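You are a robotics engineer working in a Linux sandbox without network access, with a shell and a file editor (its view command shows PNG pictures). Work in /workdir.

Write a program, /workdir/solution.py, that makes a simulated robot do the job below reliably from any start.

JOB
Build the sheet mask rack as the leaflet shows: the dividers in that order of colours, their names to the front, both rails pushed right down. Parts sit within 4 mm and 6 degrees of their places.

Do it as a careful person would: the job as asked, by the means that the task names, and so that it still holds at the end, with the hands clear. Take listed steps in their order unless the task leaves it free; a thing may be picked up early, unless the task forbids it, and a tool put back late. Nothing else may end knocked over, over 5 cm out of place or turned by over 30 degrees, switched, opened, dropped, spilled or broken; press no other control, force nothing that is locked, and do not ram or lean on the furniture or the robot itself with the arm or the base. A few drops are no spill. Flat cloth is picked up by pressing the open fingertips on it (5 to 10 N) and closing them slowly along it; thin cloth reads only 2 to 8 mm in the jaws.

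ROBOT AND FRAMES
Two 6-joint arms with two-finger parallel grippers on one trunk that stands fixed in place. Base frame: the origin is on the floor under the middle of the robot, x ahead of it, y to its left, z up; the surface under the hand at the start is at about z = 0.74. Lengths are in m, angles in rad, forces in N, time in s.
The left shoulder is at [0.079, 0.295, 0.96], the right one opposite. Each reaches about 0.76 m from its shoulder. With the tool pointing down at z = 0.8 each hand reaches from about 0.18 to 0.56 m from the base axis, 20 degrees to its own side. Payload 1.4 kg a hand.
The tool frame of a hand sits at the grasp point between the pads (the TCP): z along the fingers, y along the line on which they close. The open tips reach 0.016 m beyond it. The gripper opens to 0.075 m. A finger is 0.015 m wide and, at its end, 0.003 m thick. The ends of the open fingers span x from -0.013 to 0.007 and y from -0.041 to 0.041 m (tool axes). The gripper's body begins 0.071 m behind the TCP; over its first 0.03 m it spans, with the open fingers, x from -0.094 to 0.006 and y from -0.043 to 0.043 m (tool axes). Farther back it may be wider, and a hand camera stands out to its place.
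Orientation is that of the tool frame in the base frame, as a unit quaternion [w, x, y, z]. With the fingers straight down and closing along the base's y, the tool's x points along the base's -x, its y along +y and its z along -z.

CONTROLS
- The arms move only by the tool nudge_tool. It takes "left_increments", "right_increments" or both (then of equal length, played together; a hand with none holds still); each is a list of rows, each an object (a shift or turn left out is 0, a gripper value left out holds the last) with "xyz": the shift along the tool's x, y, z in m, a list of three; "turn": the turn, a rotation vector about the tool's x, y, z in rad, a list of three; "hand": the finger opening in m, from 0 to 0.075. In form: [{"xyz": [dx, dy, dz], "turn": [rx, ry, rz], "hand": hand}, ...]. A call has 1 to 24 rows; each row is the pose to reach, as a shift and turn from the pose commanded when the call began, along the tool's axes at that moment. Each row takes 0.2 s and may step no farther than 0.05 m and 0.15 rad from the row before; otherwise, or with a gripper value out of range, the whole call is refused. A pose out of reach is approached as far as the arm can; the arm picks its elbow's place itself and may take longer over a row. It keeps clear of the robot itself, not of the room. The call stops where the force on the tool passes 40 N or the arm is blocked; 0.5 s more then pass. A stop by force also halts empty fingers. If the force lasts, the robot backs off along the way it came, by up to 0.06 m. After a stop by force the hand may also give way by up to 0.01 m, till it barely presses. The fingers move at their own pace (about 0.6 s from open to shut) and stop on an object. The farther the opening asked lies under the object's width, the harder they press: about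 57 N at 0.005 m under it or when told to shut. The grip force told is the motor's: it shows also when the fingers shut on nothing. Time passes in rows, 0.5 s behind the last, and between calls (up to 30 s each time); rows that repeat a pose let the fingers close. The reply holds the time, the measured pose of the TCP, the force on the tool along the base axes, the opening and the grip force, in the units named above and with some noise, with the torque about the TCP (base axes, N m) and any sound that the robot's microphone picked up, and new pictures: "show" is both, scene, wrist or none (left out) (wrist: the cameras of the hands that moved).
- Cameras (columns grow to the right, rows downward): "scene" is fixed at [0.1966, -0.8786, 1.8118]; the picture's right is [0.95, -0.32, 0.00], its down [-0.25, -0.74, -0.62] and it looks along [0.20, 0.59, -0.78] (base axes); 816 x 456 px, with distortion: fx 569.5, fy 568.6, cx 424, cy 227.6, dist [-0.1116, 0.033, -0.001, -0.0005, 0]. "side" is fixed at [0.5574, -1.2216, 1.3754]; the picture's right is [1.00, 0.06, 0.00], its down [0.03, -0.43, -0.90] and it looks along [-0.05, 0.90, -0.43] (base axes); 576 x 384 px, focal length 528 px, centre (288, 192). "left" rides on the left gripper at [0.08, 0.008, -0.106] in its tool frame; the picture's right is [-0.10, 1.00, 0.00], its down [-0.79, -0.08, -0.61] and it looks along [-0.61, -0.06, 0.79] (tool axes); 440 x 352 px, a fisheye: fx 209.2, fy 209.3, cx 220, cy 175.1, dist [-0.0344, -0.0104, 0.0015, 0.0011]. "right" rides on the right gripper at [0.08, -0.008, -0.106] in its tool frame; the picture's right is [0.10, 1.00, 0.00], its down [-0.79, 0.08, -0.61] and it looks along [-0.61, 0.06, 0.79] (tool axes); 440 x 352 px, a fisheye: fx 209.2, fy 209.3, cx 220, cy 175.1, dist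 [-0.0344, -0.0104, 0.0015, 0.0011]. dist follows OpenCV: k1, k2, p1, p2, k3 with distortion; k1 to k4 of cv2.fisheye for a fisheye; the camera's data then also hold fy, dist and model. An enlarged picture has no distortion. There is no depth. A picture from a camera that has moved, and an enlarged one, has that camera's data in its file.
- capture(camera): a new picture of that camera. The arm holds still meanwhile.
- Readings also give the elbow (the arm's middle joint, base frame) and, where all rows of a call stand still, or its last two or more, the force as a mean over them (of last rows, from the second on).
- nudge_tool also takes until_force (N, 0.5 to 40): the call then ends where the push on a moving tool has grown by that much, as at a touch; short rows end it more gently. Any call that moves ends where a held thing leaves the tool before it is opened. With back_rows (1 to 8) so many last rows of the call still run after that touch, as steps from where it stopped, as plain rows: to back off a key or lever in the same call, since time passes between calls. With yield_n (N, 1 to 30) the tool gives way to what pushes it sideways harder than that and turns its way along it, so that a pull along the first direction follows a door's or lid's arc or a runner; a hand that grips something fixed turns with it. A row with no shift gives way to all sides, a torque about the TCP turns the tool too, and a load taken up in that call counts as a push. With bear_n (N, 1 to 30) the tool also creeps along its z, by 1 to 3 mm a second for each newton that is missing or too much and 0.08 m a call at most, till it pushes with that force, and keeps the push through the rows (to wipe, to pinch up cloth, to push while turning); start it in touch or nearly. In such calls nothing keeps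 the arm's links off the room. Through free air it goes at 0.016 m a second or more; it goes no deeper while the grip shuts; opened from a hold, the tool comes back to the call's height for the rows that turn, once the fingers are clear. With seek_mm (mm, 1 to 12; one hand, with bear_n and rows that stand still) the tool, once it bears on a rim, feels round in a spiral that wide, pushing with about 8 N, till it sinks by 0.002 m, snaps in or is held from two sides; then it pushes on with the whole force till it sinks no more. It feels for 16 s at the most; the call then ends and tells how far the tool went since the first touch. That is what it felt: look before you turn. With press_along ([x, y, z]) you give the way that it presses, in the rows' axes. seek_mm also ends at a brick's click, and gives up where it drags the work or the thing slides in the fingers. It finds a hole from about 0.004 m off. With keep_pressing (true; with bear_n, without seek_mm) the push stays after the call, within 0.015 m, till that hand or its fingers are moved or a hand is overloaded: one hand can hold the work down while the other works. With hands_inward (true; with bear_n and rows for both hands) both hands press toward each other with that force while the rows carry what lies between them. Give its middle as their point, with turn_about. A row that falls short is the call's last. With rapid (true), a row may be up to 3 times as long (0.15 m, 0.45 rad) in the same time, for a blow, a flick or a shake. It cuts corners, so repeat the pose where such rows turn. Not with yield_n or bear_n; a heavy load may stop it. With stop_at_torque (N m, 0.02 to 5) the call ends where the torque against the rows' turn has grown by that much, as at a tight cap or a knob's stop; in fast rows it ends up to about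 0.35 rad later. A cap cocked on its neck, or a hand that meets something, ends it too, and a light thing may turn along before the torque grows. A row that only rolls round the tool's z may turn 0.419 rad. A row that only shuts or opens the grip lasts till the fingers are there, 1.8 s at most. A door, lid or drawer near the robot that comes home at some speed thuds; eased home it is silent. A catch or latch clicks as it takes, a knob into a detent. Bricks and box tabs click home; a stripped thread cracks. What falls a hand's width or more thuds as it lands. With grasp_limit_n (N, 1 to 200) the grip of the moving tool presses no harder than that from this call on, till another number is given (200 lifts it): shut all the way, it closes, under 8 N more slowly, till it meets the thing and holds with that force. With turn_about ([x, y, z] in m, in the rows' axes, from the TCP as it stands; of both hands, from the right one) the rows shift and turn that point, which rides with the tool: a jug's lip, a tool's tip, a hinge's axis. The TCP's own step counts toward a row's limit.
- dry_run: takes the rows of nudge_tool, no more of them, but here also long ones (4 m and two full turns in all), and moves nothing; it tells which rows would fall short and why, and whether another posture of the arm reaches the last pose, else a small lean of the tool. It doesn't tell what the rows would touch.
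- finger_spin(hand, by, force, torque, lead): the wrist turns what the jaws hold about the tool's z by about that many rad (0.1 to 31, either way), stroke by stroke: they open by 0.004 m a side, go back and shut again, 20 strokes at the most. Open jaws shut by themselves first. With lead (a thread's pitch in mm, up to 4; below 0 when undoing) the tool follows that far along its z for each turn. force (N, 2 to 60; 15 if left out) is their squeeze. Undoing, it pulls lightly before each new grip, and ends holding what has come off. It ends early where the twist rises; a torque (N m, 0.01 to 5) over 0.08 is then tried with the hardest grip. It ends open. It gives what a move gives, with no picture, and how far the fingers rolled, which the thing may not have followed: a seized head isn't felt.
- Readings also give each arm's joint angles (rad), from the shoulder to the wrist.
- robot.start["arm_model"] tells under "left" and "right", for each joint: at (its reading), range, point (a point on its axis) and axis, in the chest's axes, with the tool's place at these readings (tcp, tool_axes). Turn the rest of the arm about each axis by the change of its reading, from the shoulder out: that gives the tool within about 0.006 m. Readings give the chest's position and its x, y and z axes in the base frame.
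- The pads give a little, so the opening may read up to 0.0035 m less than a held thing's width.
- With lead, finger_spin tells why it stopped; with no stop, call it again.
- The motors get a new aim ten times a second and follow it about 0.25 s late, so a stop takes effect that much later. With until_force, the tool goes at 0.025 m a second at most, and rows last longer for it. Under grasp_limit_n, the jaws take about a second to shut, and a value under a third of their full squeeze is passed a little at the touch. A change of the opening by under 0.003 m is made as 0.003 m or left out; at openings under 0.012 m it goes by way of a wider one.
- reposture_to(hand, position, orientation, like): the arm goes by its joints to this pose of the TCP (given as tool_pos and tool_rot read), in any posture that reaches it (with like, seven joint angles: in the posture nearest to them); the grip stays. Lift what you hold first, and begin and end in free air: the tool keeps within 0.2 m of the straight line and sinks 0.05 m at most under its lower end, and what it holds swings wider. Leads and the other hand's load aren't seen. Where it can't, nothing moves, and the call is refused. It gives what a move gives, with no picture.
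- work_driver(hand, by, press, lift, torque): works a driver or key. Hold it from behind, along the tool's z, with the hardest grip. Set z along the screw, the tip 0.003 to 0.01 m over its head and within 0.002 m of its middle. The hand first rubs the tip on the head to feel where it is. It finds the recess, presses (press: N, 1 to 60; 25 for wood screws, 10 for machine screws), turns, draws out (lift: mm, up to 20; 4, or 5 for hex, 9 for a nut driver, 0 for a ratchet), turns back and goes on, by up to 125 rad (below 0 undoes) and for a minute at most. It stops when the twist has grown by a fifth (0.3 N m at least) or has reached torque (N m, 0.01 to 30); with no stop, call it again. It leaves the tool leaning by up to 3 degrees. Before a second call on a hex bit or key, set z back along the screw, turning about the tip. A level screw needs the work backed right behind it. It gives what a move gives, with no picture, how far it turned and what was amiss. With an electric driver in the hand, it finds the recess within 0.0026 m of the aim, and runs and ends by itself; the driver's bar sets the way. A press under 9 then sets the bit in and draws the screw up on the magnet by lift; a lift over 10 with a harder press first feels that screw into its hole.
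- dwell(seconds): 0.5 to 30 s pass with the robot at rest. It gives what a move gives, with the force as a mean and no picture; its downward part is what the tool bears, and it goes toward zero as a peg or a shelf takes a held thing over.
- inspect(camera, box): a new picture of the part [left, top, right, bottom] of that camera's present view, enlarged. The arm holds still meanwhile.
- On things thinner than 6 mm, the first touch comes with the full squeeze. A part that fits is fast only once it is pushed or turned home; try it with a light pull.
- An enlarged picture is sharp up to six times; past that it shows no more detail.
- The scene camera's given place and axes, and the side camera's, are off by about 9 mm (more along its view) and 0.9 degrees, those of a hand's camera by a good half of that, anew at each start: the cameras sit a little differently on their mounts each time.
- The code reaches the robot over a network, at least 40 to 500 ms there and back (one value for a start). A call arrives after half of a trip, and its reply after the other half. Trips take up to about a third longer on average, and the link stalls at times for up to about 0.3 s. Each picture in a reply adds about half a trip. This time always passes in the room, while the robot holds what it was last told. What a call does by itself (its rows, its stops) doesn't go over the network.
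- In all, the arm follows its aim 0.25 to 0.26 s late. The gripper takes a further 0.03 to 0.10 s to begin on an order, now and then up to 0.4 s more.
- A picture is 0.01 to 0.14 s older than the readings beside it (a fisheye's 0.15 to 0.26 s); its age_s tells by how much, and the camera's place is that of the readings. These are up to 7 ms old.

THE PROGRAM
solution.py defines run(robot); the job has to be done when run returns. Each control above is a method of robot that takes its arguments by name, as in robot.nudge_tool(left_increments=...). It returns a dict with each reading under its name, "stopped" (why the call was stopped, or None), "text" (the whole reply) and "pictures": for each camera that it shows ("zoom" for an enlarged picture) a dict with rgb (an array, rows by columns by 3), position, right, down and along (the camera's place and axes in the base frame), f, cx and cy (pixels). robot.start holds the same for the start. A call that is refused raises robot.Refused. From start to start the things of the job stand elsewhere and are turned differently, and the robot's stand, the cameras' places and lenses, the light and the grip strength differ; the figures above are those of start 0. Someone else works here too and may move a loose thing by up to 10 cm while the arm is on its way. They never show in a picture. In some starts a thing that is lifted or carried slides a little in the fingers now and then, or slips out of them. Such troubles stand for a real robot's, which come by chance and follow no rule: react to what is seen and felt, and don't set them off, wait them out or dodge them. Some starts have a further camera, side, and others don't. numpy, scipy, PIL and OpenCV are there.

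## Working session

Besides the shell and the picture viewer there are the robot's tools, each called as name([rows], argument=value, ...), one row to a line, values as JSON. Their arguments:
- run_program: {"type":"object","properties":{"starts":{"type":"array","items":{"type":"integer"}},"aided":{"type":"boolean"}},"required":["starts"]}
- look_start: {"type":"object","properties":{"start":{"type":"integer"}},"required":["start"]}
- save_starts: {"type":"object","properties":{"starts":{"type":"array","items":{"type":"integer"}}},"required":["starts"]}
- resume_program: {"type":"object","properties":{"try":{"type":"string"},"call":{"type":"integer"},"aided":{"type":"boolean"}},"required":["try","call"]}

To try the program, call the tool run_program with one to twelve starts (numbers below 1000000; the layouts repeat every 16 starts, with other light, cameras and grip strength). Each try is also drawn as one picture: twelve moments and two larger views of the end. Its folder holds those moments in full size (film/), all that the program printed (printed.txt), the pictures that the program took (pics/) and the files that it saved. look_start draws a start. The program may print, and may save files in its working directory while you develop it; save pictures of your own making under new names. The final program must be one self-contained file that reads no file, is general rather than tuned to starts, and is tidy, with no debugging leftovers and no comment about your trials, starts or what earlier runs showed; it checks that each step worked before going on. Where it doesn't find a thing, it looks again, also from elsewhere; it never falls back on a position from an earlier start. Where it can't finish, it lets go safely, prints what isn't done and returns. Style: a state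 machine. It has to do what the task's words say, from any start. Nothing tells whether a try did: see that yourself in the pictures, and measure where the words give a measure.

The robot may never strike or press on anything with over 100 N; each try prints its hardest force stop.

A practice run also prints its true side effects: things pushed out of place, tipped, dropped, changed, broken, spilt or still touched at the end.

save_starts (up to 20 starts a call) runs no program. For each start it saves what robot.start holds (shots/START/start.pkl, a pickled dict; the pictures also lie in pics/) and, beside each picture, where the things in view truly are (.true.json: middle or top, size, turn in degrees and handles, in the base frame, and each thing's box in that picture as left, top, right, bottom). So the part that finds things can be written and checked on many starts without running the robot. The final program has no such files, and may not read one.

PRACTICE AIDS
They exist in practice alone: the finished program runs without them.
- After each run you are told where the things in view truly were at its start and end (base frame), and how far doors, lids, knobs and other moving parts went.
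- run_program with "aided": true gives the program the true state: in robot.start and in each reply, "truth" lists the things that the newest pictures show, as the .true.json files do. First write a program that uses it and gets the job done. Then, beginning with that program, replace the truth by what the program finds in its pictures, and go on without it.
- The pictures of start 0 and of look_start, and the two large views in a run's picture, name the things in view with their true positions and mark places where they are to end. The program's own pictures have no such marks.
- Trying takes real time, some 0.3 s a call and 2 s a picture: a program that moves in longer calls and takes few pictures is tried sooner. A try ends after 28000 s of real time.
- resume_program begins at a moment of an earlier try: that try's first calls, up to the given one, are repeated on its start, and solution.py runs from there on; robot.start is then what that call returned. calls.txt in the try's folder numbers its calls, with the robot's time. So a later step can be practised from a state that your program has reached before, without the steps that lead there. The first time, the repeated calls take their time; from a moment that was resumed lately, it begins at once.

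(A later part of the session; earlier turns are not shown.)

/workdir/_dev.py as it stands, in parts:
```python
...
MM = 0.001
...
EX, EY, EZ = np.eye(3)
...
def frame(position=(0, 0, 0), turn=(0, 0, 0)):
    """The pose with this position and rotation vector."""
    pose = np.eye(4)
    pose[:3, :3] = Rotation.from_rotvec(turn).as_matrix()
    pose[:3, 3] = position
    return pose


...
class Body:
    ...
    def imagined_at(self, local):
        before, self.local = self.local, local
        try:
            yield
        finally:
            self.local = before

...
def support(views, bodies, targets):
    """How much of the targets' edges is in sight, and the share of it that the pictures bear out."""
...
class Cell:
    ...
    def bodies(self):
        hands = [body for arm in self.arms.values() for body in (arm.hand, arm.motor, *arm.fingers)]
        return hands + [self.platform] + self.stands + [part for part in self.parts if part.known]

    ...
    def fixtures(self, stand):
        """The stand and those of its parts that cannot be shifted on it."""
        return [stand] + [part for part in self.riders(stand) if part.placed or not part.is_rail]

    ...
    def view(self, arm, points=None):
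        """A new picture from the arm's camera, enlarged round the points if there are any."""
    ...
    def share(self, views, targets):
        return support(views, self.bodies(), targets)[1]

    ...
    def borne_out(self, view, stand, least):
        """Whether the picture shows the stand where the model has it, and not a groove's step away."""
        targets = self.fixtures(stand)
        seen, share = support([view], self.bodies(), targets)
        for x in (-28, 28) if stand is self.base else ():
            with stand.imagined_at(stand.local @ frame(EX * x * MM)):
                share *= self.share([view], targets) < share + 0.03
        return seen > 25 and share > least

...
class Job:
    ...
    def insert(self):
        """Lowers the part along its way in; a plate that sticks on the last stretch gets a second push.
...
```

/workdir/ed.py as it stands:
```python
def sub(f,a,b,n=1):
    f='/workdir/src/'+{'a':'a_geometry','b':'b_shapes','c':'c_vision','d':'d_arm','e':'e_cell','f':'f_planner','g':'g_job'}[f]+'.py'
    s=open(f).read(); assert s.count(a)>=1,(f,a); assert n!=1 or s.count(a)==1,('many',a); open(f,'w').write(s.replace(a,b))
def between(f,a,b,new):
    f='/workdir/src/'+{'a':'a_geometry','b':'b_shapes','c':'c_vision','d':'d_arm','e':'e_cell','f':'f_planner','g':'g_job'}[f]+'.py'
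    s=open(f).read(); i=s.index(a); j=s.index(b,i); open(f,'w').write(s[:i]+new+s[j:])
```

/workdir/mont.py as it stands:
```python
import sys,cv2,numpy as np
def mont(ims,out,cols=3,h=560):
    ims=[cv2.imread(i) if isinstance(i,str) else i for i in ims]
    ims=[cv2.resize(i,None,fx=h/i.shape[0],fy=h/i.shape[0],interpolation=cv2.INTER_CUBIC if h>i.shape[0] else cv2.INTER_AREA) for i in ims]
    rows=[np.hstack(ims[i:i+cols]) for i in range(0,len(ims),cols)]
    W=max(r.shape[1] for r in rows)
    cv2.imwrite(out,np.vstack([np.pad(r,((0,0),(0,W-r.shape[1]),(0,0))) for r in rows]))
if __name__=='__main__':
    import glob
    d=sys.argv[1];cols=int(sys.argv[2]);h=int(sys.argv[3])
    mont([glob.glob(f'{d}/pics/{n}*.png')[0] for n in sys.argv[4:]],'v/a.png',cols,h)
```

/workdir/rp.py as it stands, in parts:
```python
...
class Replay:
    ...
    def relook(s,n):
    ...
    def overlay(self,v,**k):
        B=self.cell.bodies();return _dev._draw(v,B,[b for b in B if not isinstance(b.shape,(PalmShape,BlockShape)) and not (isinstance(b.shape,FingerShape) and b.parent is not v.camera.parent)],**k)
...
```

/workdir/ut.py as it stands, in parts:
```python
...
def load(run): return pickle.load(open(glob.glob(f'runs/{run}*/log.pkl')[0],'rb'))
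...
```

View /workdir/v/a.png

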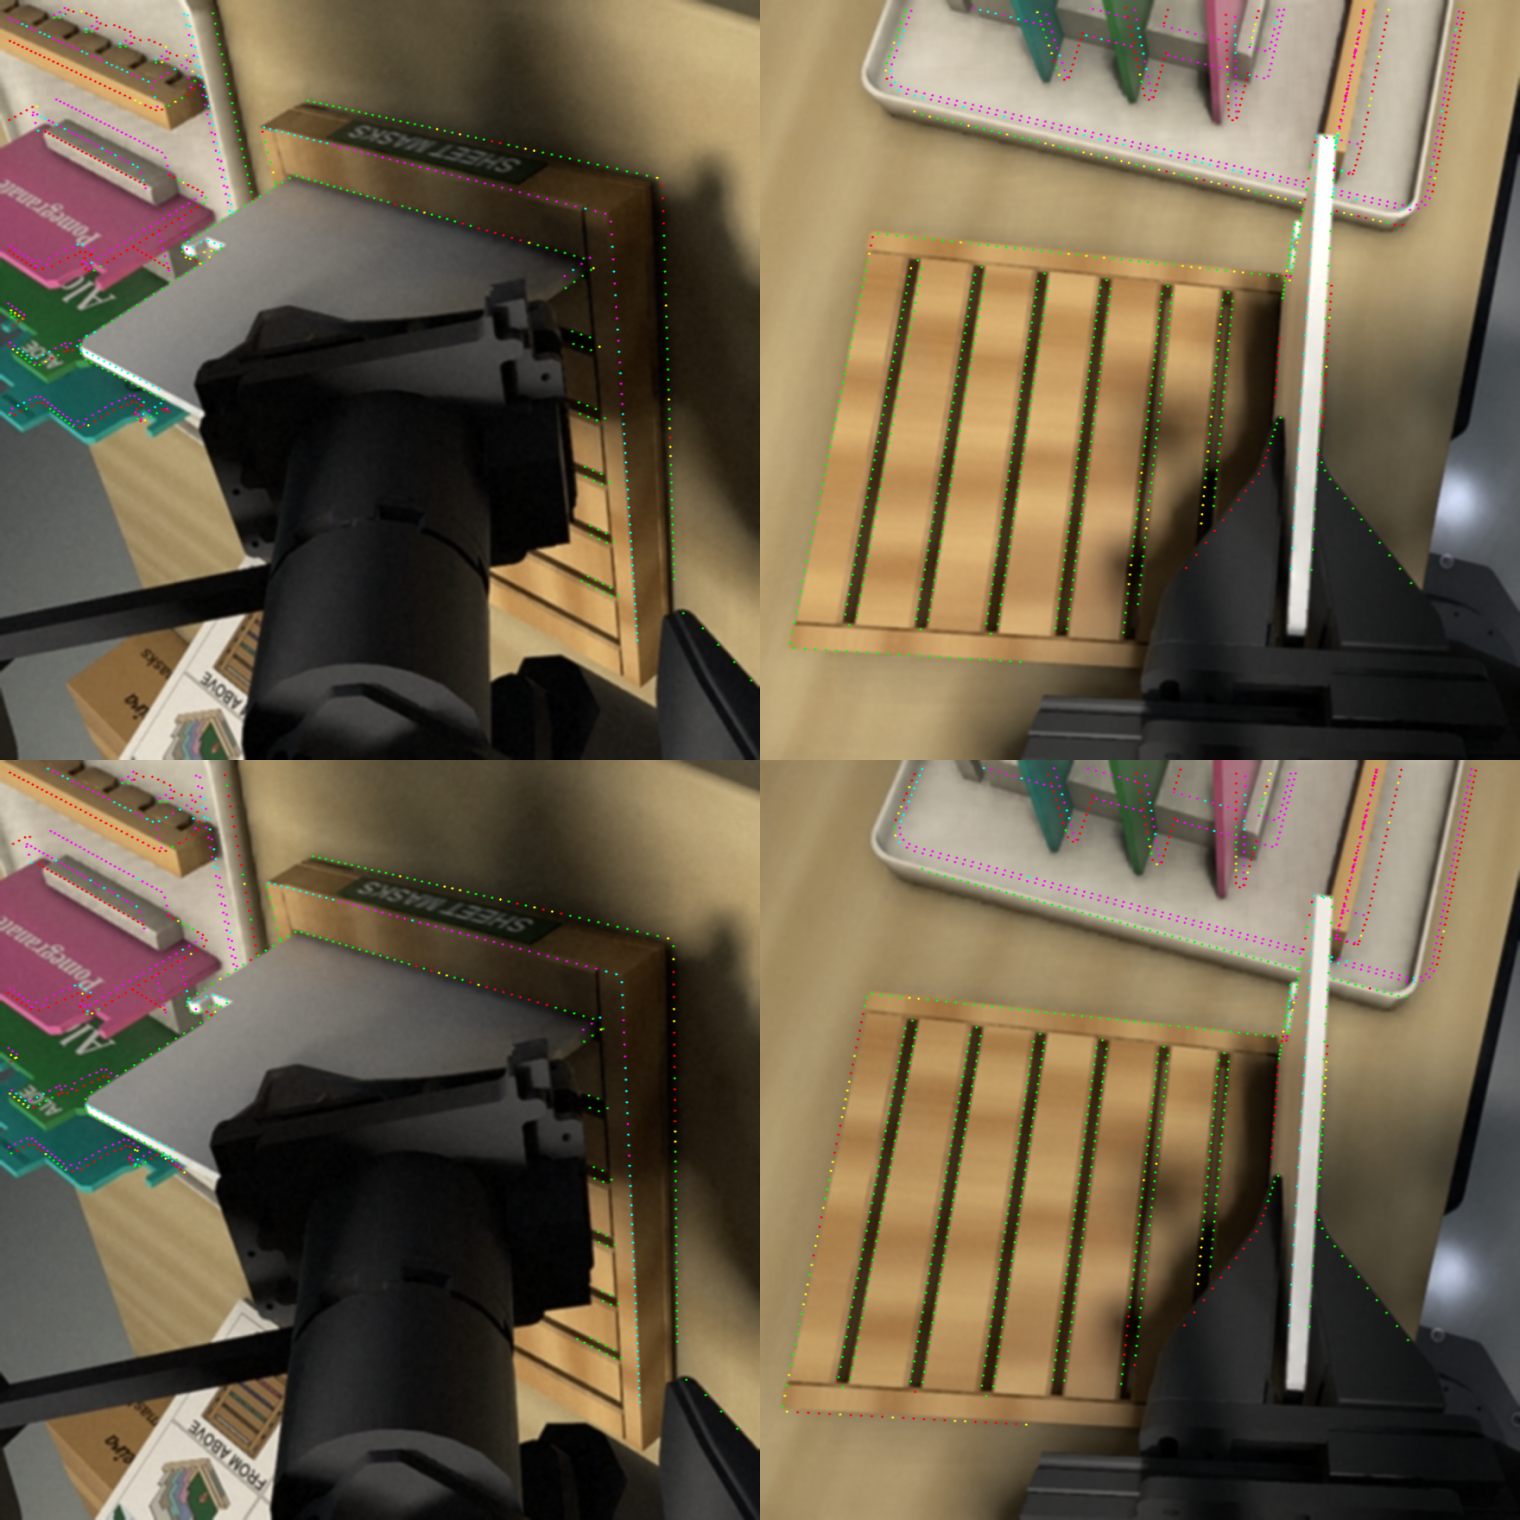

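```bash
cd /workdir && cat > /tmp/t.py <<'EOF'
import sys; sys.path.insert(0,'/workdir')
from rp import *
R=Replay('025_start76');c=R.cell
orig=c.borne_out
def bo(view,stand,least):
    t=c.fixtures(stand);o=[support([view],c.bodies(),t)]
    for x in(-28,28):
        with stand.imagined_at(stand.local@frame(EX*x*MM)): o.append(support([view],c.bodies(),t))
    print('  ',view.camera.name,np.round(o,2).tolist());return orig(view,stand,least)
c.borne_out=bo
for n in(70,73,75,114,117,151,212,215): print(n,R.relook(n)[1] is not None)
EOF
python3 /tmp/t.py
```

```text
   left camera [[135.5, 0.83], [204.78, 0.57], [62.2, 0.84]]
   right camera [[467.82, 0.95], [440.33, 0.68], [492.34, 0.77]]
70 True
   left camera [[140.81, 0.83], [206.03, 0.58], [68.54, 0.87]]
73 False
   left camera [[140.93, 0.83], [206.13, 0.59], [68.66, 0.88]]
75 False
   left camera [[135.43, 0.84], [200.47, 0.58], [64.68, 0.83]]
   right camera [[469.02, 0.95], [440.45, 0.69], [492.01, 0.77]]
114 True
   left camera [[135.28, 0.83], [200.18, 0.6], [64.71, 0.87]]
117 False
   left camera [[130.97, 0.79], [197.41, 0.56], [56.7, 0.82]]
151 False
   left camera [[127.26, 0.84], [190.11, 0.57], [60.42, 0.84]]
   right camera [[462.86, 0.95], [433.14, 0.69], [482.07, 0.78]]
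212 True
   left camera [[127.72, 0.83], [190.94, 0.57], [61.51, 0.82]]
   right camera [[464.65, 0.93], [434.37, 0.69], [484.58, 0.78]]
215 True
```

```bash
cd /workdir && python3 - <<'EOF'
from ed import *
sub('e','''                share *= self.share([view], targets) < share + 0.03
''','''                other_seen, other_share = support([view], self.bodies(), targets)
            if other_seen > 0.7 * seen and other_share > share + 0.03:
                return False
''')
EOF
sed -n 14,75p runs/025_start70/trace.txt | cut -c1-120
```

```text
 22 t51 cpu23 DRAW_NEARER back plate right {'right tray': 40, 'base': 17}
      25 look ok Rtray 1.1/0.1 Rhand 1.5/0.6 [r 215 0.97]
      27 look ok Rtray 0.1/0.0 Rhand 0.6/0.3 [r 199 0.96]
      29 look ok Rtray 0.9/0.1 Rhand 0.7/0.5 [r 154 0.97]
      38 look ok Rtray 2.1/0.1 Rhand 3.9/1.9 [r 195 0.95]
      40 look ok base 1.5/0.1 Rhand 2.2/1.4 [r 572 0.97] off [ -52.84 -274.35   -3.      0.23    2.45  -10.92]
      42 look ok base 0.5/0.0 Rhand 0.2/0.1 [r 523 0.98] off [ -52.69 -274.71   -3.      0.24    2.45  -10.97]
      44 look ok base 0.5/0.0 Rhand 0.9/0.2 [r 424 0.99] off [ -52.64 -275.17   -3.      0.24    2.45  -11.01]
      52 look ok base 1.7/0.1 Rhand 0.8/0.2 [r 487 0.98] off [ -38.24 -276.21   -3.      0.23    2.45  -10.92]
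 52 t112 cpu27 PLAN back plate right 
 52 t112 cpu28 PICK back plate right y+0 z96 h-1 l-0
      54 look ok Rtray 3.4/0.3 Rhand 6.2/2.2 [r 596 0.92]
pick: the right arm does not reach the back plate this way
 54 t118 cpu30 NEXT_PART back plate right 
 54 t118 cpu30 PLAN back plate right 
 54 t118 cpu30 PICK back plate right y+0 z96 h+1 l-0
      58 look ok Rtray 1.5/0.1 Rhand 4.3/1.6 [r 604 0.95]
pick: the right arm does not reach the back plate this way
 58 t133 cpu32 NEXT_PART back plate right 
 58 t133 cpu32 PLAN back plate right 
 58 t133 cpu32 PICK back plate right y+15 z86 h-1 l-0
      62 look ok Rtray 1.0/0.3 Rhand 3.7/1.4 [r 606 0.92]
pick: the right arm does not reach the back plate this way
 62 t148 cpu34 NEXT_PART back plate right 
 62 t148 cpu34 PLAN back plate right 
 62 t148 cpu35 PICK back plate right y+15 z86 h+1 l-0
      66 look ok Rtray 1.4/0.3 Rhand 4.0/1.3 [r 576 0.96]
pick: the right arm does not reach the back plate this way
 66 t162 cpu36 NEXT_PART back plate right 
 66 t162 cpu36 PLAN back plate right 
 66 t162 cpu37 PICK back plate right y-15 z96 h-1 l-0
      70 look ok Rtray 1.0/0.3 Rhand 3.2/1.4 [r 565 0.90]
pick: the right arm does not reach the back plate this way
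 70 t178 cpu38 NEXT_PART back plate right 
 70 t178 cpu38 PLAN back plate right 
 70 t178 cpu39 PICK back plate right y-45 z116 h-1 l-15
      72 look ok Rtray 0.8/0.2 Rhand 0.9/0.7 [r 483 0.89]
      74 look ok Rtray 3.3/0.2 Rhand 3.1/0.8 [r 571 0.95]
      76 look ok Rtray 0.4/0.0 Rhand 2.3/0.5 [r 477 0.93]
 80 t202 cpu44 CARRY back plate right y-45 z118 h-1 l-15
 80 t202 cpu44 APPROACH back plate right y-45 z118 h-1 l-15
 85 t225 cpu48 ALIGN back plate right y-45 z118 h-1 l-15
      87 look ok base 0.5/0.1 Rhand 0.8/0.9 Lhand 8.0/2.4 load 10.1/4.8 [l 312 0.94] (149 0.93) [r 438 0.98] (46 0.83) o
      91 look ok base 0.5/0.1 Rhand 2.5/0.7 Lhand 0.6/0.1 load 2.8/0.4 [l 231 0.95] (152 0.93) [r 451 0.94] (43 0.90) of
      94 look ok base 0.1/0.0 Rhand 0.4/0.1 Lhand 0.6/0.1 load 0.1/0.0 [l 231 0.94] (151 0.94) [r 453 0.95] (42 0.86) of
 94 t238 cpu52 INSERT back plate right y-45 z121 h-1 l-11
      97 look ok base 1.3/0.1 Rhand 1.0/0.1 Lhand 1.1/0.2 load 0.8/0.4 [l 220 0.96] (107 0.90) [r 467 0.93] (28 0.84) of
 97 t244 cpu53 RELEASE back plate right y-46 z121 h-1 l-10
 99 t251 cpu53 VERIFY back plate right 
      102 look ok base 0.3/0.0 Rhand 1.1/0.2 Lhand 0.6/0.1 [l 348 0.95] [r 597 0.92] off [-168.4    -0.56    0.      0. 
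102 t253 cpu54 NEXT_PART back plate right 
102 t253 cpu54 PLAN back plate right 
102 t253 cpu55 PICK back plate right y-15 z96 h+1 l-45
      106 look ok base 1.9/0.2 Rhand 1.7/0.6 [r 573 0.93] off [-167.72   -0.48    0.     -0.     -0.05    0.1 ]
      108 look ok base 1.0/0.1 Rhand 0.6/0.1 [r 548 0.93] off [-167.63   -0.63    0.     -0.     -0.04    0.11]
      110 look ok base 0.2/0.1 Rhand 0.5/0.2 [r 480 0.96] off [-167.92   -0.56    0.     -0.     -0.05    0.07]
115 t288 cpu58 CARRY back plate right y-15 z97 h+1 l-45
115 t288 cpu58 APPROACH back plate right y-15 z97 h+1 l-45
117 t298 cpu60 ALIGN back plate right y-15 z97 h+1 l-45
      119 look ok base 2.4/0.3 Rhand 3.1/1.2 Lhand 2.6/0.7 load 0.8/0.6 [l 433 0.98] (109 0.94) [r 309 0.98] (69 0.95) o
      123 look ok base 0.5/0.1 Rhand 1.1/0.4 Lhand 1.4/0.3 load 0.5/0.2 [l 433 0.98] (112 0.91) [r 416 0.99] (70 0.92) o
      127 look ok base 0.2/0.1 Rhand 0.4/0.1 Lhand 0.4/0.1 load 0.0/0.0 [l 433 0.98] (112 0.92) [r 413 0.98] (70 0.93) o
```

```bash
cd /workdir && awk '$1>=440 || f{f=1;print}' runs/025_start71/trace.txt | grep -v "look ok\|take_stock" | sed -n '/NEXT_PART left rail/,$p' | cut -c1-140 | head -90
```

```text
455 t899 cpu227 NEXT_PART left rail right 
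455 t899 cpu227 PLAN right rail right 
455 t899 cpu227 PICK right rail right y+19 z30 h+1 l+20
466 t926 cpu229 CARRY right rail right y+20 z30 h+1 l+20
466 t926 cpu229 APPROACH right rail right y+20 z30 h+1 l+20
   call 467 STOP stopped in row 7 (right hand): the held thing left the tool; the commanded pose   
approach: the right rail has slipped out
467 t928 cpu230 RECOVER right rail right y+20 z30 h+1 l+20
470 t938 cpu230 SURVEY right rail right y+20 z30 h+1 l+20
      480 find_rail FAIL at [ 4.32 93.73  0.    0.    0.    4.97] [r 149 0.43]
489 t979 cpu240 NEXT_PART right rail right 
489 t979 cpu240 SEARCH right rail right 
      495 find_rail FAIL at [ 3.99 93.72 -0.    0.    0.    4.31] [r 145 0.47]
      501 find_rail FAIL at [-50.  10.  -4.   0.   0.   6.] [l 27 0.12]
      514 find_rail FAIL at [  9.76  93.25   0.     0.     0.   -12.52] [r 128 0.36]
      522 find_rail FAIL at [ 18. 116.  -4.   0.   0.  87.] [l 90 0.31]
      534 find_rail FAIL at [ 0.77 94.22  0.    0.    0.    0.87] [r 147 0.61]
      542 find_rail FAIL at [ 130.66 -128.91   -4.      0.      0.     89.8 ] [l 158 0.29]
      555 find_rail FAIL at [-0.87 92.66 -0.    0.    0.   -1.57] [r 159 0.59]
      562 find_rail FAIL at [130. 116.   0.   0.   0. -84.] [l 84 0.19]
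      572 find_rail ok at [12.32 95.49  0.    0.    0.    0.57] [r 33 0.94]
572 t1117 cpu276 NEXT_PART right rail right 
572 t1117 cpu276 PLAN right rail right 
572 t1117 cpu277 PICK right rail right y-9 z30 h+1 l+20
pick: the fingers missed the right rail
583 t1137 cpu278 RECOVER right rail right 
   call 585 STOP stopped in row 5 (right hand): the held thing left the tool; the commanded pose   
recover: the right arm was stopped: stopped in row 5 (right hand): the held thing left the tool; the commanded pose is now the measured one
585 t1141 cpu278 RECOVER right rail right 
587 t1145 cpu278 SURVEY right rail right 
      599 find_rail FAIL at [15.87 67.42 -0.    0.    0.   17.78] [r 153 0.49]
607 t1185 cpu289 NEXT_PART right rail right 
607 t1185 cpu289 SEARCH right rail right 
      615 find_rail FAIL at [  1.34 102.37  -0.     0.     0.    22.1 ] [r 151 0.38]
      621 find_rail FAIL at [ 129.93 -129.4    -4.      0.      0.     71.98] [l 116 0.28]
      632 find_rail FAIL at [ 4.78 89.55 -0.    0.    0.   23.14] [r 146 0.48]
      640 find_rail FAIL at [ 18. 116.   0.   0.   0.  87.] [l 111 0.31]
      651 find_rail FAIL at [ -2.33 114.42   0.     0.     0.     9.25] [r 145 0.37]
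      659 find_rail FAIL at [ 134.81 -128.77   -4.      0.      0.     90.08] [l 158 0.28]
      671 find_rail FAIL at [  86.64 -126.59   -4.      0.      0.    -89.82] [r 152 0.35]
      678 find_rail FAIL at [ 134.63 -128.67   -4.      0.      0.     74.26] [l 132 0.26]
      687 find_rail FAIL at [  47.77 -120.94   -4.      0.      0.     81.19] [r 110 0.24]
      694 find_rail FAIL at [ 116. -130.   -4.    0.    0.   66.] [l 0 0.00]
search: the right rail is not to be seen
697 t1326 cpu327 RECOVER right rail right 
698 t1333 cpu327 SURVEY right rail right 
      708 find_rail FAIL at [ -2. 124.  -4.   0.   0.   6.] [r 136 0.26]
716 t1370 cpu337 NEXT_PART right rail right 
716 t1370 cpu337 SEARCH right rail right 
      723 find_rail FAIL at [16.15 67.04  0.    0.    0.   17.78] [r 152 0.49]
      729 find_rail FAIL at [ 130. -130.   -4.    0.    0.  -63.] [l 125 0.22]
      742 find_rail FAIL at [ -4.49 119.21  -4.     0.     0.    11.41] [r 121 0.47]
      751 find_rail FAIL at [  59.16 -127.16   -4.      0.      0.     71.5 ] [l 111 0.23]
      762 find_rail ok at [ -8.53 111.87  -0.     0.     0.    16.24] [r 116 0.79]
762 t1433 cpu355 NEXT_PART right rail right 
762 t1433 cpu355 PLAN right rail right 
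762 t1433 cpu355 PICK right rail right y+19 z30 h+1 l+20
pick: the fingers missed the right rail
dev: gave up
```

```bash
cd /workdir && cat > /tmp/t.py <<'EOF'
import sys; sys.path.insert(0,'/workdir')
from rp import *
R=Replay('025_start71');c=R.cell
for n in range(456,472):
    nm,kw,r=R.log['calls'][n]
    T=[t for t in r.get('truth') or [] if 'rail' in t['name']]
    print(n,nm,len(kw.get('right_increments',[])),np.round(r['right_tool_pos'],3),r['right_grip_width'],r['right_finger_force'],r['right_force'],r.get('heard',''),[(t['name'],t['centre'],t.get('yaw'),t.get('size')) for t in T if t['centre'][1]<-.3])
for n in (479,494,571,582,598,761):
    r=R.log['calls'][n][2]
    print(n,[t for t in r.get('truth') or [] if 'rail' in t['name'] and t['centre'][1]<-.3])
ims=[]
for n in(463,479,533,571,582,761):
    name,res,views=R.relook(n);ims.append(R.overlay(views[-1]))
mont(ims,'/workdir/v/a.png',3,600)
EOF
python3 /tmp/t.py 2>&1 | cut -c1-330
```

```text
456 nudge_tool 20 [ 0.4  -0.28  0.89] 0.034 0.2 [-0.9, -0.2, 0.0]  [('notched rail', [0.395, -0.467, 0.755], 15.0, [0.012, 0.194, 0.023])]
457 nudge_tool 12 [ 0.38 -0.43  0.83] 0.034 0.0 [-0.6, 0.8, 0.0]  [('notched rail', [0.395, -0.467, 0.755], 15.0, [0.012, 0.194, 0.023])]
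Traceback (most recent call last):
  File "/tmp/t.py", line 7, in <module>
    print(n,nm,len(kw.get('right_increments',[])),np.round(r['right_tool_pos'],3),r['right_grip_width'],r['right_finger_force'],r['right_force'],r.get('heard',''),[(t['name'],t['centre'],t.get('yaw'),t.get('size')) for t in T if t['centre'][1]<-.3])
                                                           ~^^^^^^^^^^^^^^^^^^
KeyError: 'right_tool_pos'
```

```bash
cd /workdir && sed -i "s/    T=\[t for t in r.get('truth') or \[\] if 'rail' in t\['name'\]\]/    if nm!='nudge_tool': continue\n    T=[t for t in r.get('truth') or [] if 'rail' in t['name']]/" /tmp/t.py && python3 /tmp/t.py 2>&1 | cut -c1-300
```

```text
456 nudge_tool 20 [ 0.4  -0.28  0.89] 0.034 0.2 [-0.9, -0.2, 0.0]  [('notched rail', [0.395, -0.467, 0.755], 15.0, [0.012, 0.194, 0.023])]
457 nudge_tool 12 [ 0.38 -0.43  0.83] 0.034 0.0 [-0.6, 0.8, 0.0]  [('notched rail', [0.395, -0.467, 0.755], 15.0, [0.012, 0.194, 0.023])]
459 nudge_tool 2 [ 0.38 -0.43  0.81] 0.034 0.1 [-0.5, 0.3, 0.0]  [('notched rail', [0.395, -0.467, 0.755], 15.0, [0.012, 0.194, 0.023])]
461 nudge_tool 8 [ 0.39 -0.45  0.79] 0.034 0.1 [-0.7, -0.7, 0.5]  [('notched rail', [0.395, -0.467, 0.755], 15.0, [0.012, 0.194, 0.023])]
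463 nudge_tool 5 [ 0.39 -0.45  0.78] 0.034 0.0 [-2.0, -0.6, 0.8]  [('notched rail', [0.395, -0.467, 0.755], 15.0, [0.012, 0.194, 0.023])]
464 nudge_tool 6 [ 0.39 -0.45  0.78] 0.034 0.1 [-0.2, 0.1, 1.1]  [('notched rail', [0.395, -0.467, 0.755], 15.0, [0.012, 0.194, 0.023])]
465 nudge_tool 3 [ 0.39 -0.45  0.77] 0.0108 53.6 [0.1, -0.2, 1.5]  [('notched rail', [0.395, -0.467, 0.756], 15.0, [0.012, 0.194, 0.023])]
466 nudge_tool 5 [ 0.39 -0.45  0.8 ] 0.0108 54.5 [0.9, 0.3, -0.5]  [('notched rail', [0.394, -0.467, 0.784], 15.0, [0.012, 0.194, 0.023])]
467 nudge_tool 20 [ 0.35 -0.37  0.86] 0.0 41.9 [1.4, -0.2, -0.4]  [('notched rail', [0.378, -0.376, 0.758], 105.0, [0.012, 0.194, 0.023])]
468 nudge_tool 3 [ 0.35 -0.37  0.86] 0.023 0.1 [-0.3, -0.8, -0.1]  [('notched rail', [0.378, -0.376, 0.758], 105.0, [0.012, 0.194, 0.023])]
469 nudge_tool 12 [ 0.3  -0.36  0.98] 0.023 0.0 [-1.5, 0.6, -1.4]  [('notched rail', [0.378, -0.376, 0.758], 105.0, [0.012, 0.194, 0.023])]
470 nudge_tool 0 [ 0.3  -0.36  0.98] 0.023 0.0 [-0.3, -0.3, -1.0]  [('notched rail', [0.378, -0.376, 0.758], 105.0, [0.012, 0.194, 0.023])]
471 nudge_tool 3 [ 0.3  -0.36  0.98] 0.0747 0.0 [0.4, -0.6, 0.3]  [('notched rail', [0.378, -0.376, 0.758], 105.0, [0.012, 0.194, 0.023])]
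479 [{'name': 'notched rail', 'centre': [0.378, -0.376, 0.758], 'size': [0.012, 0.194, 0.023], 'yaw': 105.0, 'tilt': 90, 'foot_top_z': [0.744, 0.773]}]
494 [{'name': 'notched rail', 'centre': [0.378, -0.376, 0.758], 'size': [0.012, 0.194, 0.023], 'yaw': 105.0, 'tilt': 90, 'foot_top_z': [0.744, 0.773]}]
571 [{'name': 'notched rail', 'centre': [0.378, -0.376, 0.758], 'size': [0.012, 0.194, 0.023], 'yaw': 105.0, 'tilt': 90, 'foot_top_z': [0.744, 0.773]}]
582 [{'name': 'notched rail', 'centre': [0.378, -0.376, 0.758], 'size': [0.012, 0.194, 0.023], 'yaw': 105.0, 'tilt': 90, 'foot_top_z': [0.744, 0.773]}]
598 [{'name': 'notched rail', 'centre': [0.362, -0.357, 0.76], 'size': [0.012, 0.194, 0.023], 'yaw': -75.0, 'tilt': 92, 'foot_top_z': [0.742, 0.778]}]
761 [{'name': 'notched rail', 'centre': [0.362, -0.357, 0.76], 'size': [0.012, 0.194, 0.023], 'yaw': -75.0, 'tilt': 92, 'foot_top_z': [0.742, 0.778]}]
```

View /workdir/v/a.png

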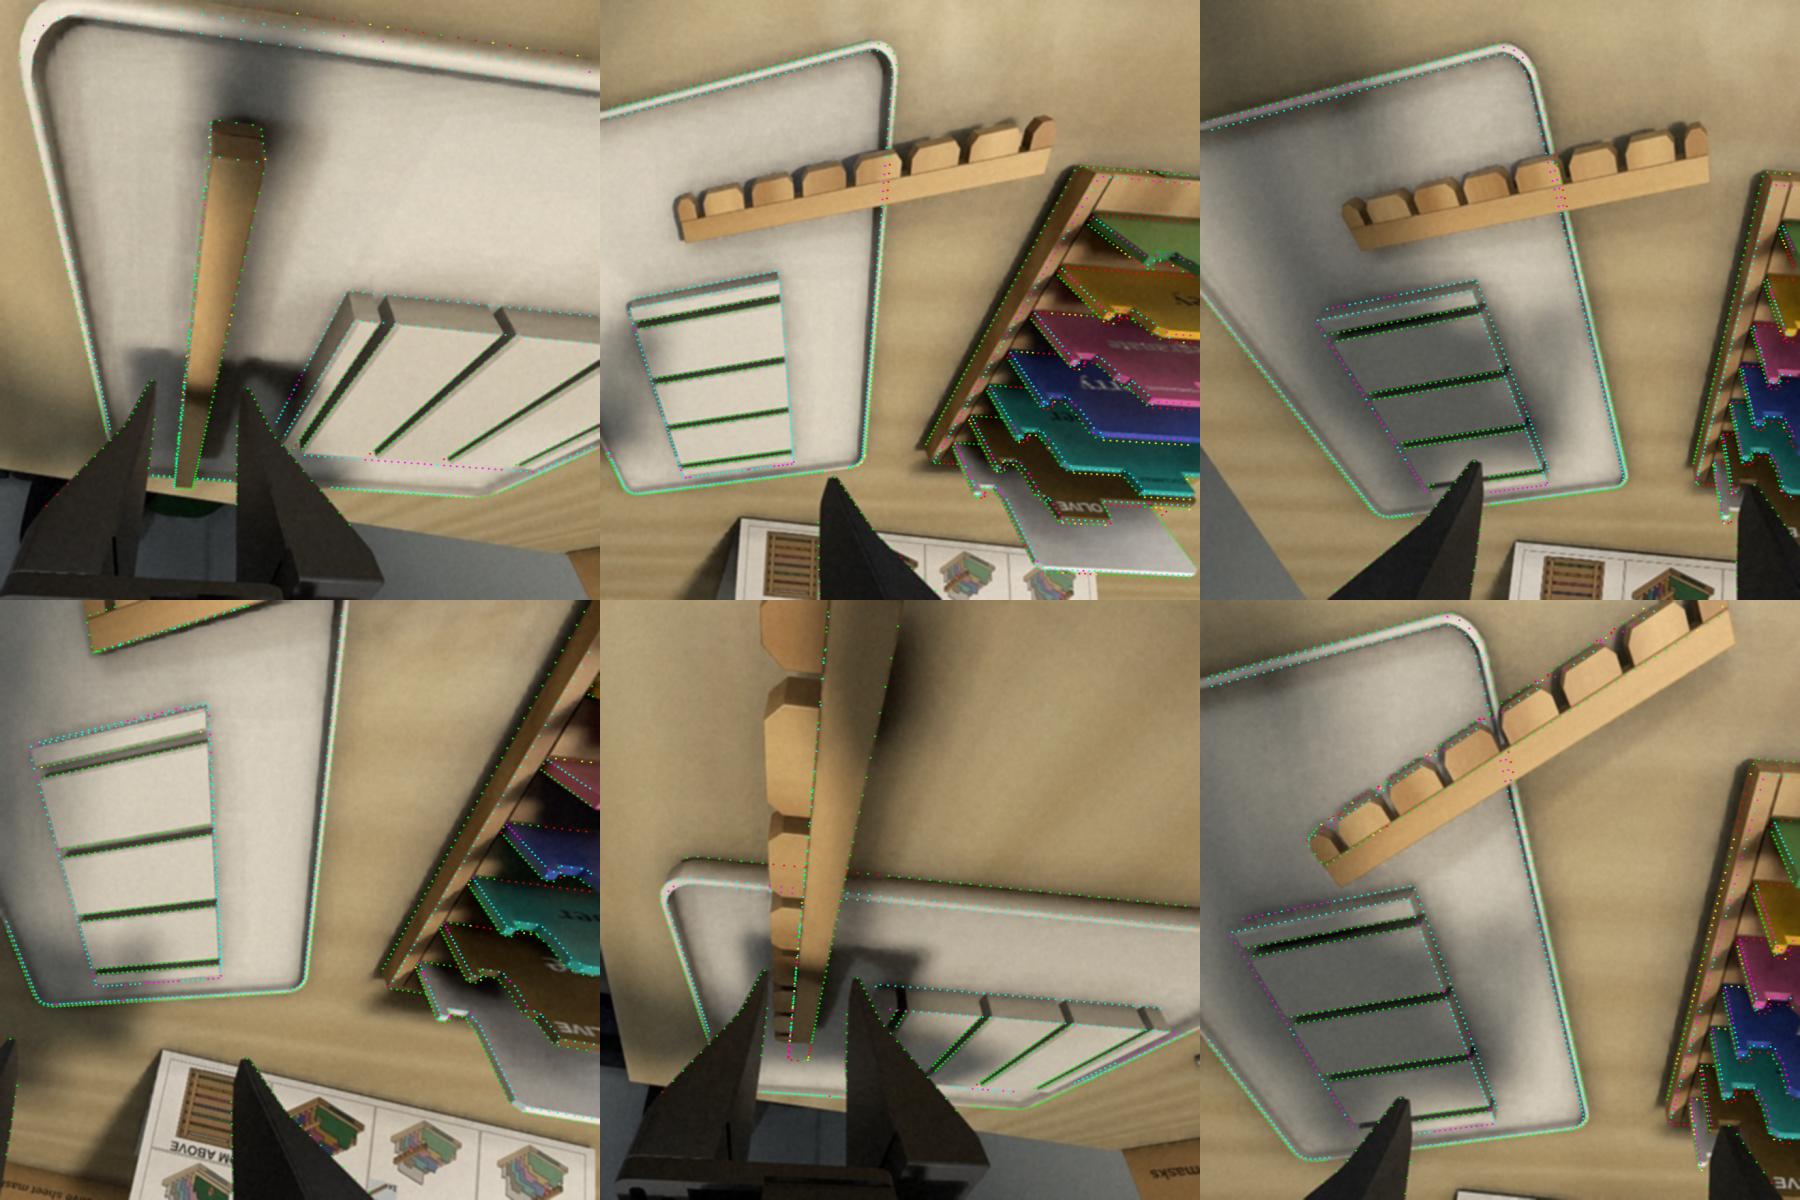

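```bash
cd /workdir && cat > slips.py <<'EOF'
"""python3 slips.py RUNGLOB.. : jumps of held things in the hand, from the truth in aided logs"""
import sys,glob,pickle,numpy as np
from scipy.spatial.transform import Rotation as Ro
tot=0
for d in sorted(x for g in sys.argv[1:] for x in glob.glob(f'/workdir/runs/{g}*')):
    try: L=pickle.load(open(d+'/log.pkl','rb'))
    except Exception: continue
    last={};ev=[];holds=0
    for n,(nm,kw,r) in sorted(L['calls'].items()):
        if nm!='nudge_tool' or not r.get('truth'): continue
        for s in('left','right'):
            w=r[s+'_grip_width'];f=r[s+'_finger_force'];p=np.array(r[s+'_tool_pos']);q=r[s+'_tool_rot'];R=Ro.from_quat([*q[1:],q[0]])
            T=[t for t in r['truth'] if 'divider' in t['name'] or 'rail' in t['name'] or 'plate' in t['name']]
            if f>20 and .002<w<.013 and T:
                if s in last: T=[t for t in T if t['name']==last[s][0]]
                if not T: continue
                t=min(T,key=lambda t:np.linalg.norm(t['centre']-p)+3*abs(R.inv().apply(t['centre']-p)[1]));c=R.inv().apply(t['centre']-p)
                if np.linalg.norm(c)>.13: continue
                if s in last:
                    dd=c-last[s][1];dz=R.apply(dd)[2]
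                    if np.linalg.norm(dd[[0,2]])>.007 and dz<0: ev.append('%d:%s %.0fmm t+%.0f z%.2f'%(n,t['name'][:5],np.linalg.norm(dd[[0,2]])*1e3,r['t']-last[s][2],p[2]))
                    last[s]=(t['name'],c,last[s][2])
                else: last[s]=(t['name'],c,r['t']);holds+=1
            elif s in last:
                if f>20 and w<.002: ev.append('%d:%s OUT t+%.0f z%.2f'%(n,last[s][0][:5],r['t']-last[s][2],p[2]))
                del last[s]
    if holds>4: print(d.split('/')[-1],holds,'; '.join(ev))
EOF
python3 slips.py 006 016 017 018 019 02 | cut -c1-260
```

```text
Traceback (most recent call last):
  File "/workdir/slips.py", line 9, in <module>
    for n,(nm,kw,r) in sorted(L['calls'].items()):
                              ~^^^^^^^^^
TypeError: list indices must be integers or slices, not str
```

```bash
cd /workdir && python3 slips.py 016 017 018 019 02 | cut -c1-300
```

```text
016_start12 11 
016_start5 10 63:olive 19mm t+2 z0.83; 66:olive 12mm t+16 z1.00; 161:blueb 14mm t+15 z0.91; 228:honey 10mm t+15 z0.98; 439:notch 9mm t+19 z0.88
017_start1 11 37:back  9mm t+7 z0.90; 138:olive 7mm t+8 z0.87; 277:honey 8mm t+13 z0.89; 312:aloe  12mm t+16 z0.95; 420:notch 15mm t+54 z0.98
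017_start6 12 134:olive 9mm t+9 z1.01; 196:cucum 19mm t+2 z0.85; 230:blueb 7mm t+8 z0.98; 444:notch 7mm t+113 z0.94
018_start1 11 36:back  9mm t+8 z0.90; 126:olive 7mm t+8 z0.87; 269:honey 8mm t+14 z0.89; 301:aloe  12mm t+18 z0.93
018_start15 13 
018_start2 11 62:back  8mm t+11 z0.84; 151:olive 14mm t+8 z0.87; 220:blueb 8mm t+7 z0.86
018_start5 10 73:olive 10mm t+8 z0.97; 171:blueb 12mm t+14 z0.91; 252:honey 8mm t+14 z0.99; 345:notch 8mm t+18 z0.88
020_start10 11 221:pomeg 9mm t+15 z0.93
020_start19 9 73:olive 15mm t+15 z1.00; 74:olive 7mm t+17 z1.05; 163:blueb 14mm t+15 z0.91; 222:honey 7mm t+14 z0.98; 223:honey 8mm t+17 z0.87; 315:notch 8mm t+16 z0.88; 461:notch 8mm t+404 z0.90; 533:notch 8mm t+606 z0.90; 604:notch 8mm t+819 z0.90
020_start20 13 
020_start24 12 230:pomeg 7mm t+14 z0.89
020_start25 12 163:cucum 17mm t+2 z0.84
020_start7 12 255:blueb 16mm t+14 z1.04
023_start27 11 
023_start29 5 51:back  12mm t+7 z0.94
023_start30 12 
023_start32 11 115:olive 14mm t+8 z1.05; 209:blueb 9mm t+15 z0.91; 273:honey 9mm t+15 z0.96; 343:notch 11mm t+15 z0.89
023_start38 11 155:olive 7mm t+8 z1.03; 247:blueb 10mm t+16 z0.89; 344:honey 7mm t+14 z0.92
023_start44 11 357:notch 14mm t+6 z0.88
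024_start29 10 44:back  13mm t+7 z0.93; 211:pomeg 17mm t+15 z0.87
024_start37 11 91:olive 11mm t+8 z0.99; 180:blueb 13mm t+15 z1.00; 261:honey 7mm t+14 z0.99
024_start45 11 42:back  15mm t+8 z0.93; 77:olive 58mm t+10 z0.99; 214:pomeg 19mm t+16 z0.87; 301:aloe  11mm t+56 z0.98; 329:aloe  8mm t+137 z0.98; 352:aloe  11mm t+211 z0.98; 376:aloe  11mm t+284 z0.99; 429:notch OUT t+2 z0.80; 516:notch 7mm t+8 z0.89
024_start49 13 110:olive 26mm t+2 z0.82; 124:olive 9mm t+8 z0.87; 293:honey 9mm t+15 z0.89; 365:aloe  11mm t+17 z0.94
024_start50 13 192:olive 13mm t+9 z0.85; 307:blueb 8mm t+7 z0.86; 391:honey 14mm t+9 z0.85
024_start63 13 
024_start67 10 85:back  27mm t+2 z0.86; 124:olive 14mm t+15 z0.99; 215:blueb 15mm t+13 z0.90; 291:honey 8mm t+18 z0.87
024_start68 13 
024_start71 14 130:olive 11mm t+8 z1.03; 144:olive 9mm t+8 z0.87; 163:olive 10mm t+43 z0.98; 182:olive 9mm t+95 z0.92; 228:olive 8mm t+14 z1.05; 342:blueb 12mm t+2 z0.81; 345:blueb 17mm t+15 z1.04; 388:pomeg 23mm t+2 z0.84; 391:pomeg 18mm t+15 z0.89; 448:honey 8mm t+13 z0.98
024_start72 12 
024_start73 13 79:back  15mm t+2 z0.88; 207:blueb 17mm t+2 z0.82
024_start74 11 278:pomeg 10mm t+8 z0.87
025_start71 12 230:blueb 18mm t+15 z1.04; 346:honey 7mm t+14 z0.93; 394:aloe  8mm t+15 z0.90; 467:notch OUT t+4 z0.86
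```

```bash
cd /workdir && cat ed.py && cat src/a_geometry.py && grep -h "find_rail ok" runs/02[345]*/trace.txt | grep -o "\[[lr] .*" | tr -d '[]' | awk '{print $2,$3}' | sort -k2 -n | awk 'NR<8' | tr '\n' ';'; echo; grep -h "find_rail ok" runs/02[345]*/trace.txt | grep -o "\[[lr] .*" | tr -d '[]' | awk '{print $2,$3}' | sort -n | awk 'NR<8' | tr '\n' ';'; cp -r src src_bak_ctx9
```

```text
def sub(f,a,b,n=1):
    f='/workdir/src/'+{'a':'a_geometry','b':'b_shapes','c':'c_vision','d':'d_arm','e':'e_cell','f':'f_planner','g':'g_job'}[f]+'.py'
    s=open(f).read(); assert s.count(a)>=1,(f,a); assert n!=1 or s.count(a)==1,('many',a); open(f,'w').write(s.replace(a,b))
def between(f,a,b,new):
    f='/workdir/src/'+{'a':'a_geometry','b':'b_shapes','c':'c_vision','d':'d_arm','e':'e_cell','f':'f_planner','g':'g_job'}[f]+'.py'
    s=open(f).read(); i=s.index(a); j=s.index(b,i); open(f,'w').write(s[:i]+new+s[j:])
"""Builds the sheet mask rack.

The hand cameras keep a model of the table up to date by fitting the parts' edges to their
pictures. The right hand sets every part while the left hand watches from the side; parts from
the left tray are handed over first. Every part's frame has x to the back, y to the left, z up.
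"""
import itertools
from collections import Counter
from contextlib import contextmanager, suppress
from functools import cache
from operator import itemgetter

import cv2
import numpy as np
from scipy.optimize import linear_sum_assignment
from scipy.sparse.csgraph import dijkstra
from scipy.spatial.transform import Rotation

MM = 0.001
DEG = np.pi / 180
EX, EY, EZ = np.eye(3)
TABLE = 0.74


# ---------------------------------------------------------------------------------- geometry

def frame(position=(0, 0, 0), turn=(0, 0, 0)):
    """The pose with this position and rotation vector."""
    pose = np.eye(4)
    pose[:3, :3] = Rotation.from_rotvec(turn).as_matrix()
    pose[:3, 3] = position
    return pose


def from_axes(position, *axes):
    u, _, vt = np.linalg.svd(np.column_stack(axes))
    pose = frame(position)
    pose[:3, :3] = u @ vt
    return pose


def invert(pose):
    return np.linalg.inv(pose)


def transform(pose, points):
    """Points through one pose, or through each of a stack of poses."""
    points = np.asarray(points, float)
    origin = pose[..., :3, 3] if points.ndim == 1 else pose[..., None, :3, 3]
    return points @ np.swapaxes(pose[..., :3, :3], -1, -2) + origin


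def difference(a, b):
    """Shift and turn that lead from pose a to pose b, along a's axes."""
    step = invert(a) @ b
    return np.r_[step[:3, 3], Rotation.from_matrix(step[:3, :3]).as_rotvec()]


def moved(pose, step):
    return pose @ frame(step[:3], step[3:])


def shifted(pose, shift):
    """The pose shifted along the room's axes."""
    return frame(shift) @ pose


def unit(vectors):
    return vectors / np.maximum(np.linalg.norm(vectors, axis=-1, keepdims=True), 1e-12)


def upright(pose):
    """The pose with its z axis set straight up."""
    left = unit(pose[:3, 1] * [1, 1, 0])
    return from_axes(pose[:3, 3], np.cross(left, EZ), left, EZ)


def spread(shift, turn):
    """Six standard deviations, given in millimetres and degrees."""
    return np.r_[np.broadcast_to(shift, 3) * MM, np.broadcast_to(turn, 3) * DEG]


def tool_pose(position, heading, lean):
    """Fingers down, the camera's side towards heading, the tips swung away from it by lean."""
    return frame(position, EZ * heading) @ frame(turn=EY * lean) @ frame(turn=EX * np.pi)
116 0.79;113 0.92;113 0.92;108 0.93;117 0.93;118 0.93;109 0.94;
33 0.94;100 0.96;100 0.97;101 0.98;101 0.98;108 0.93;108 0.96;
```

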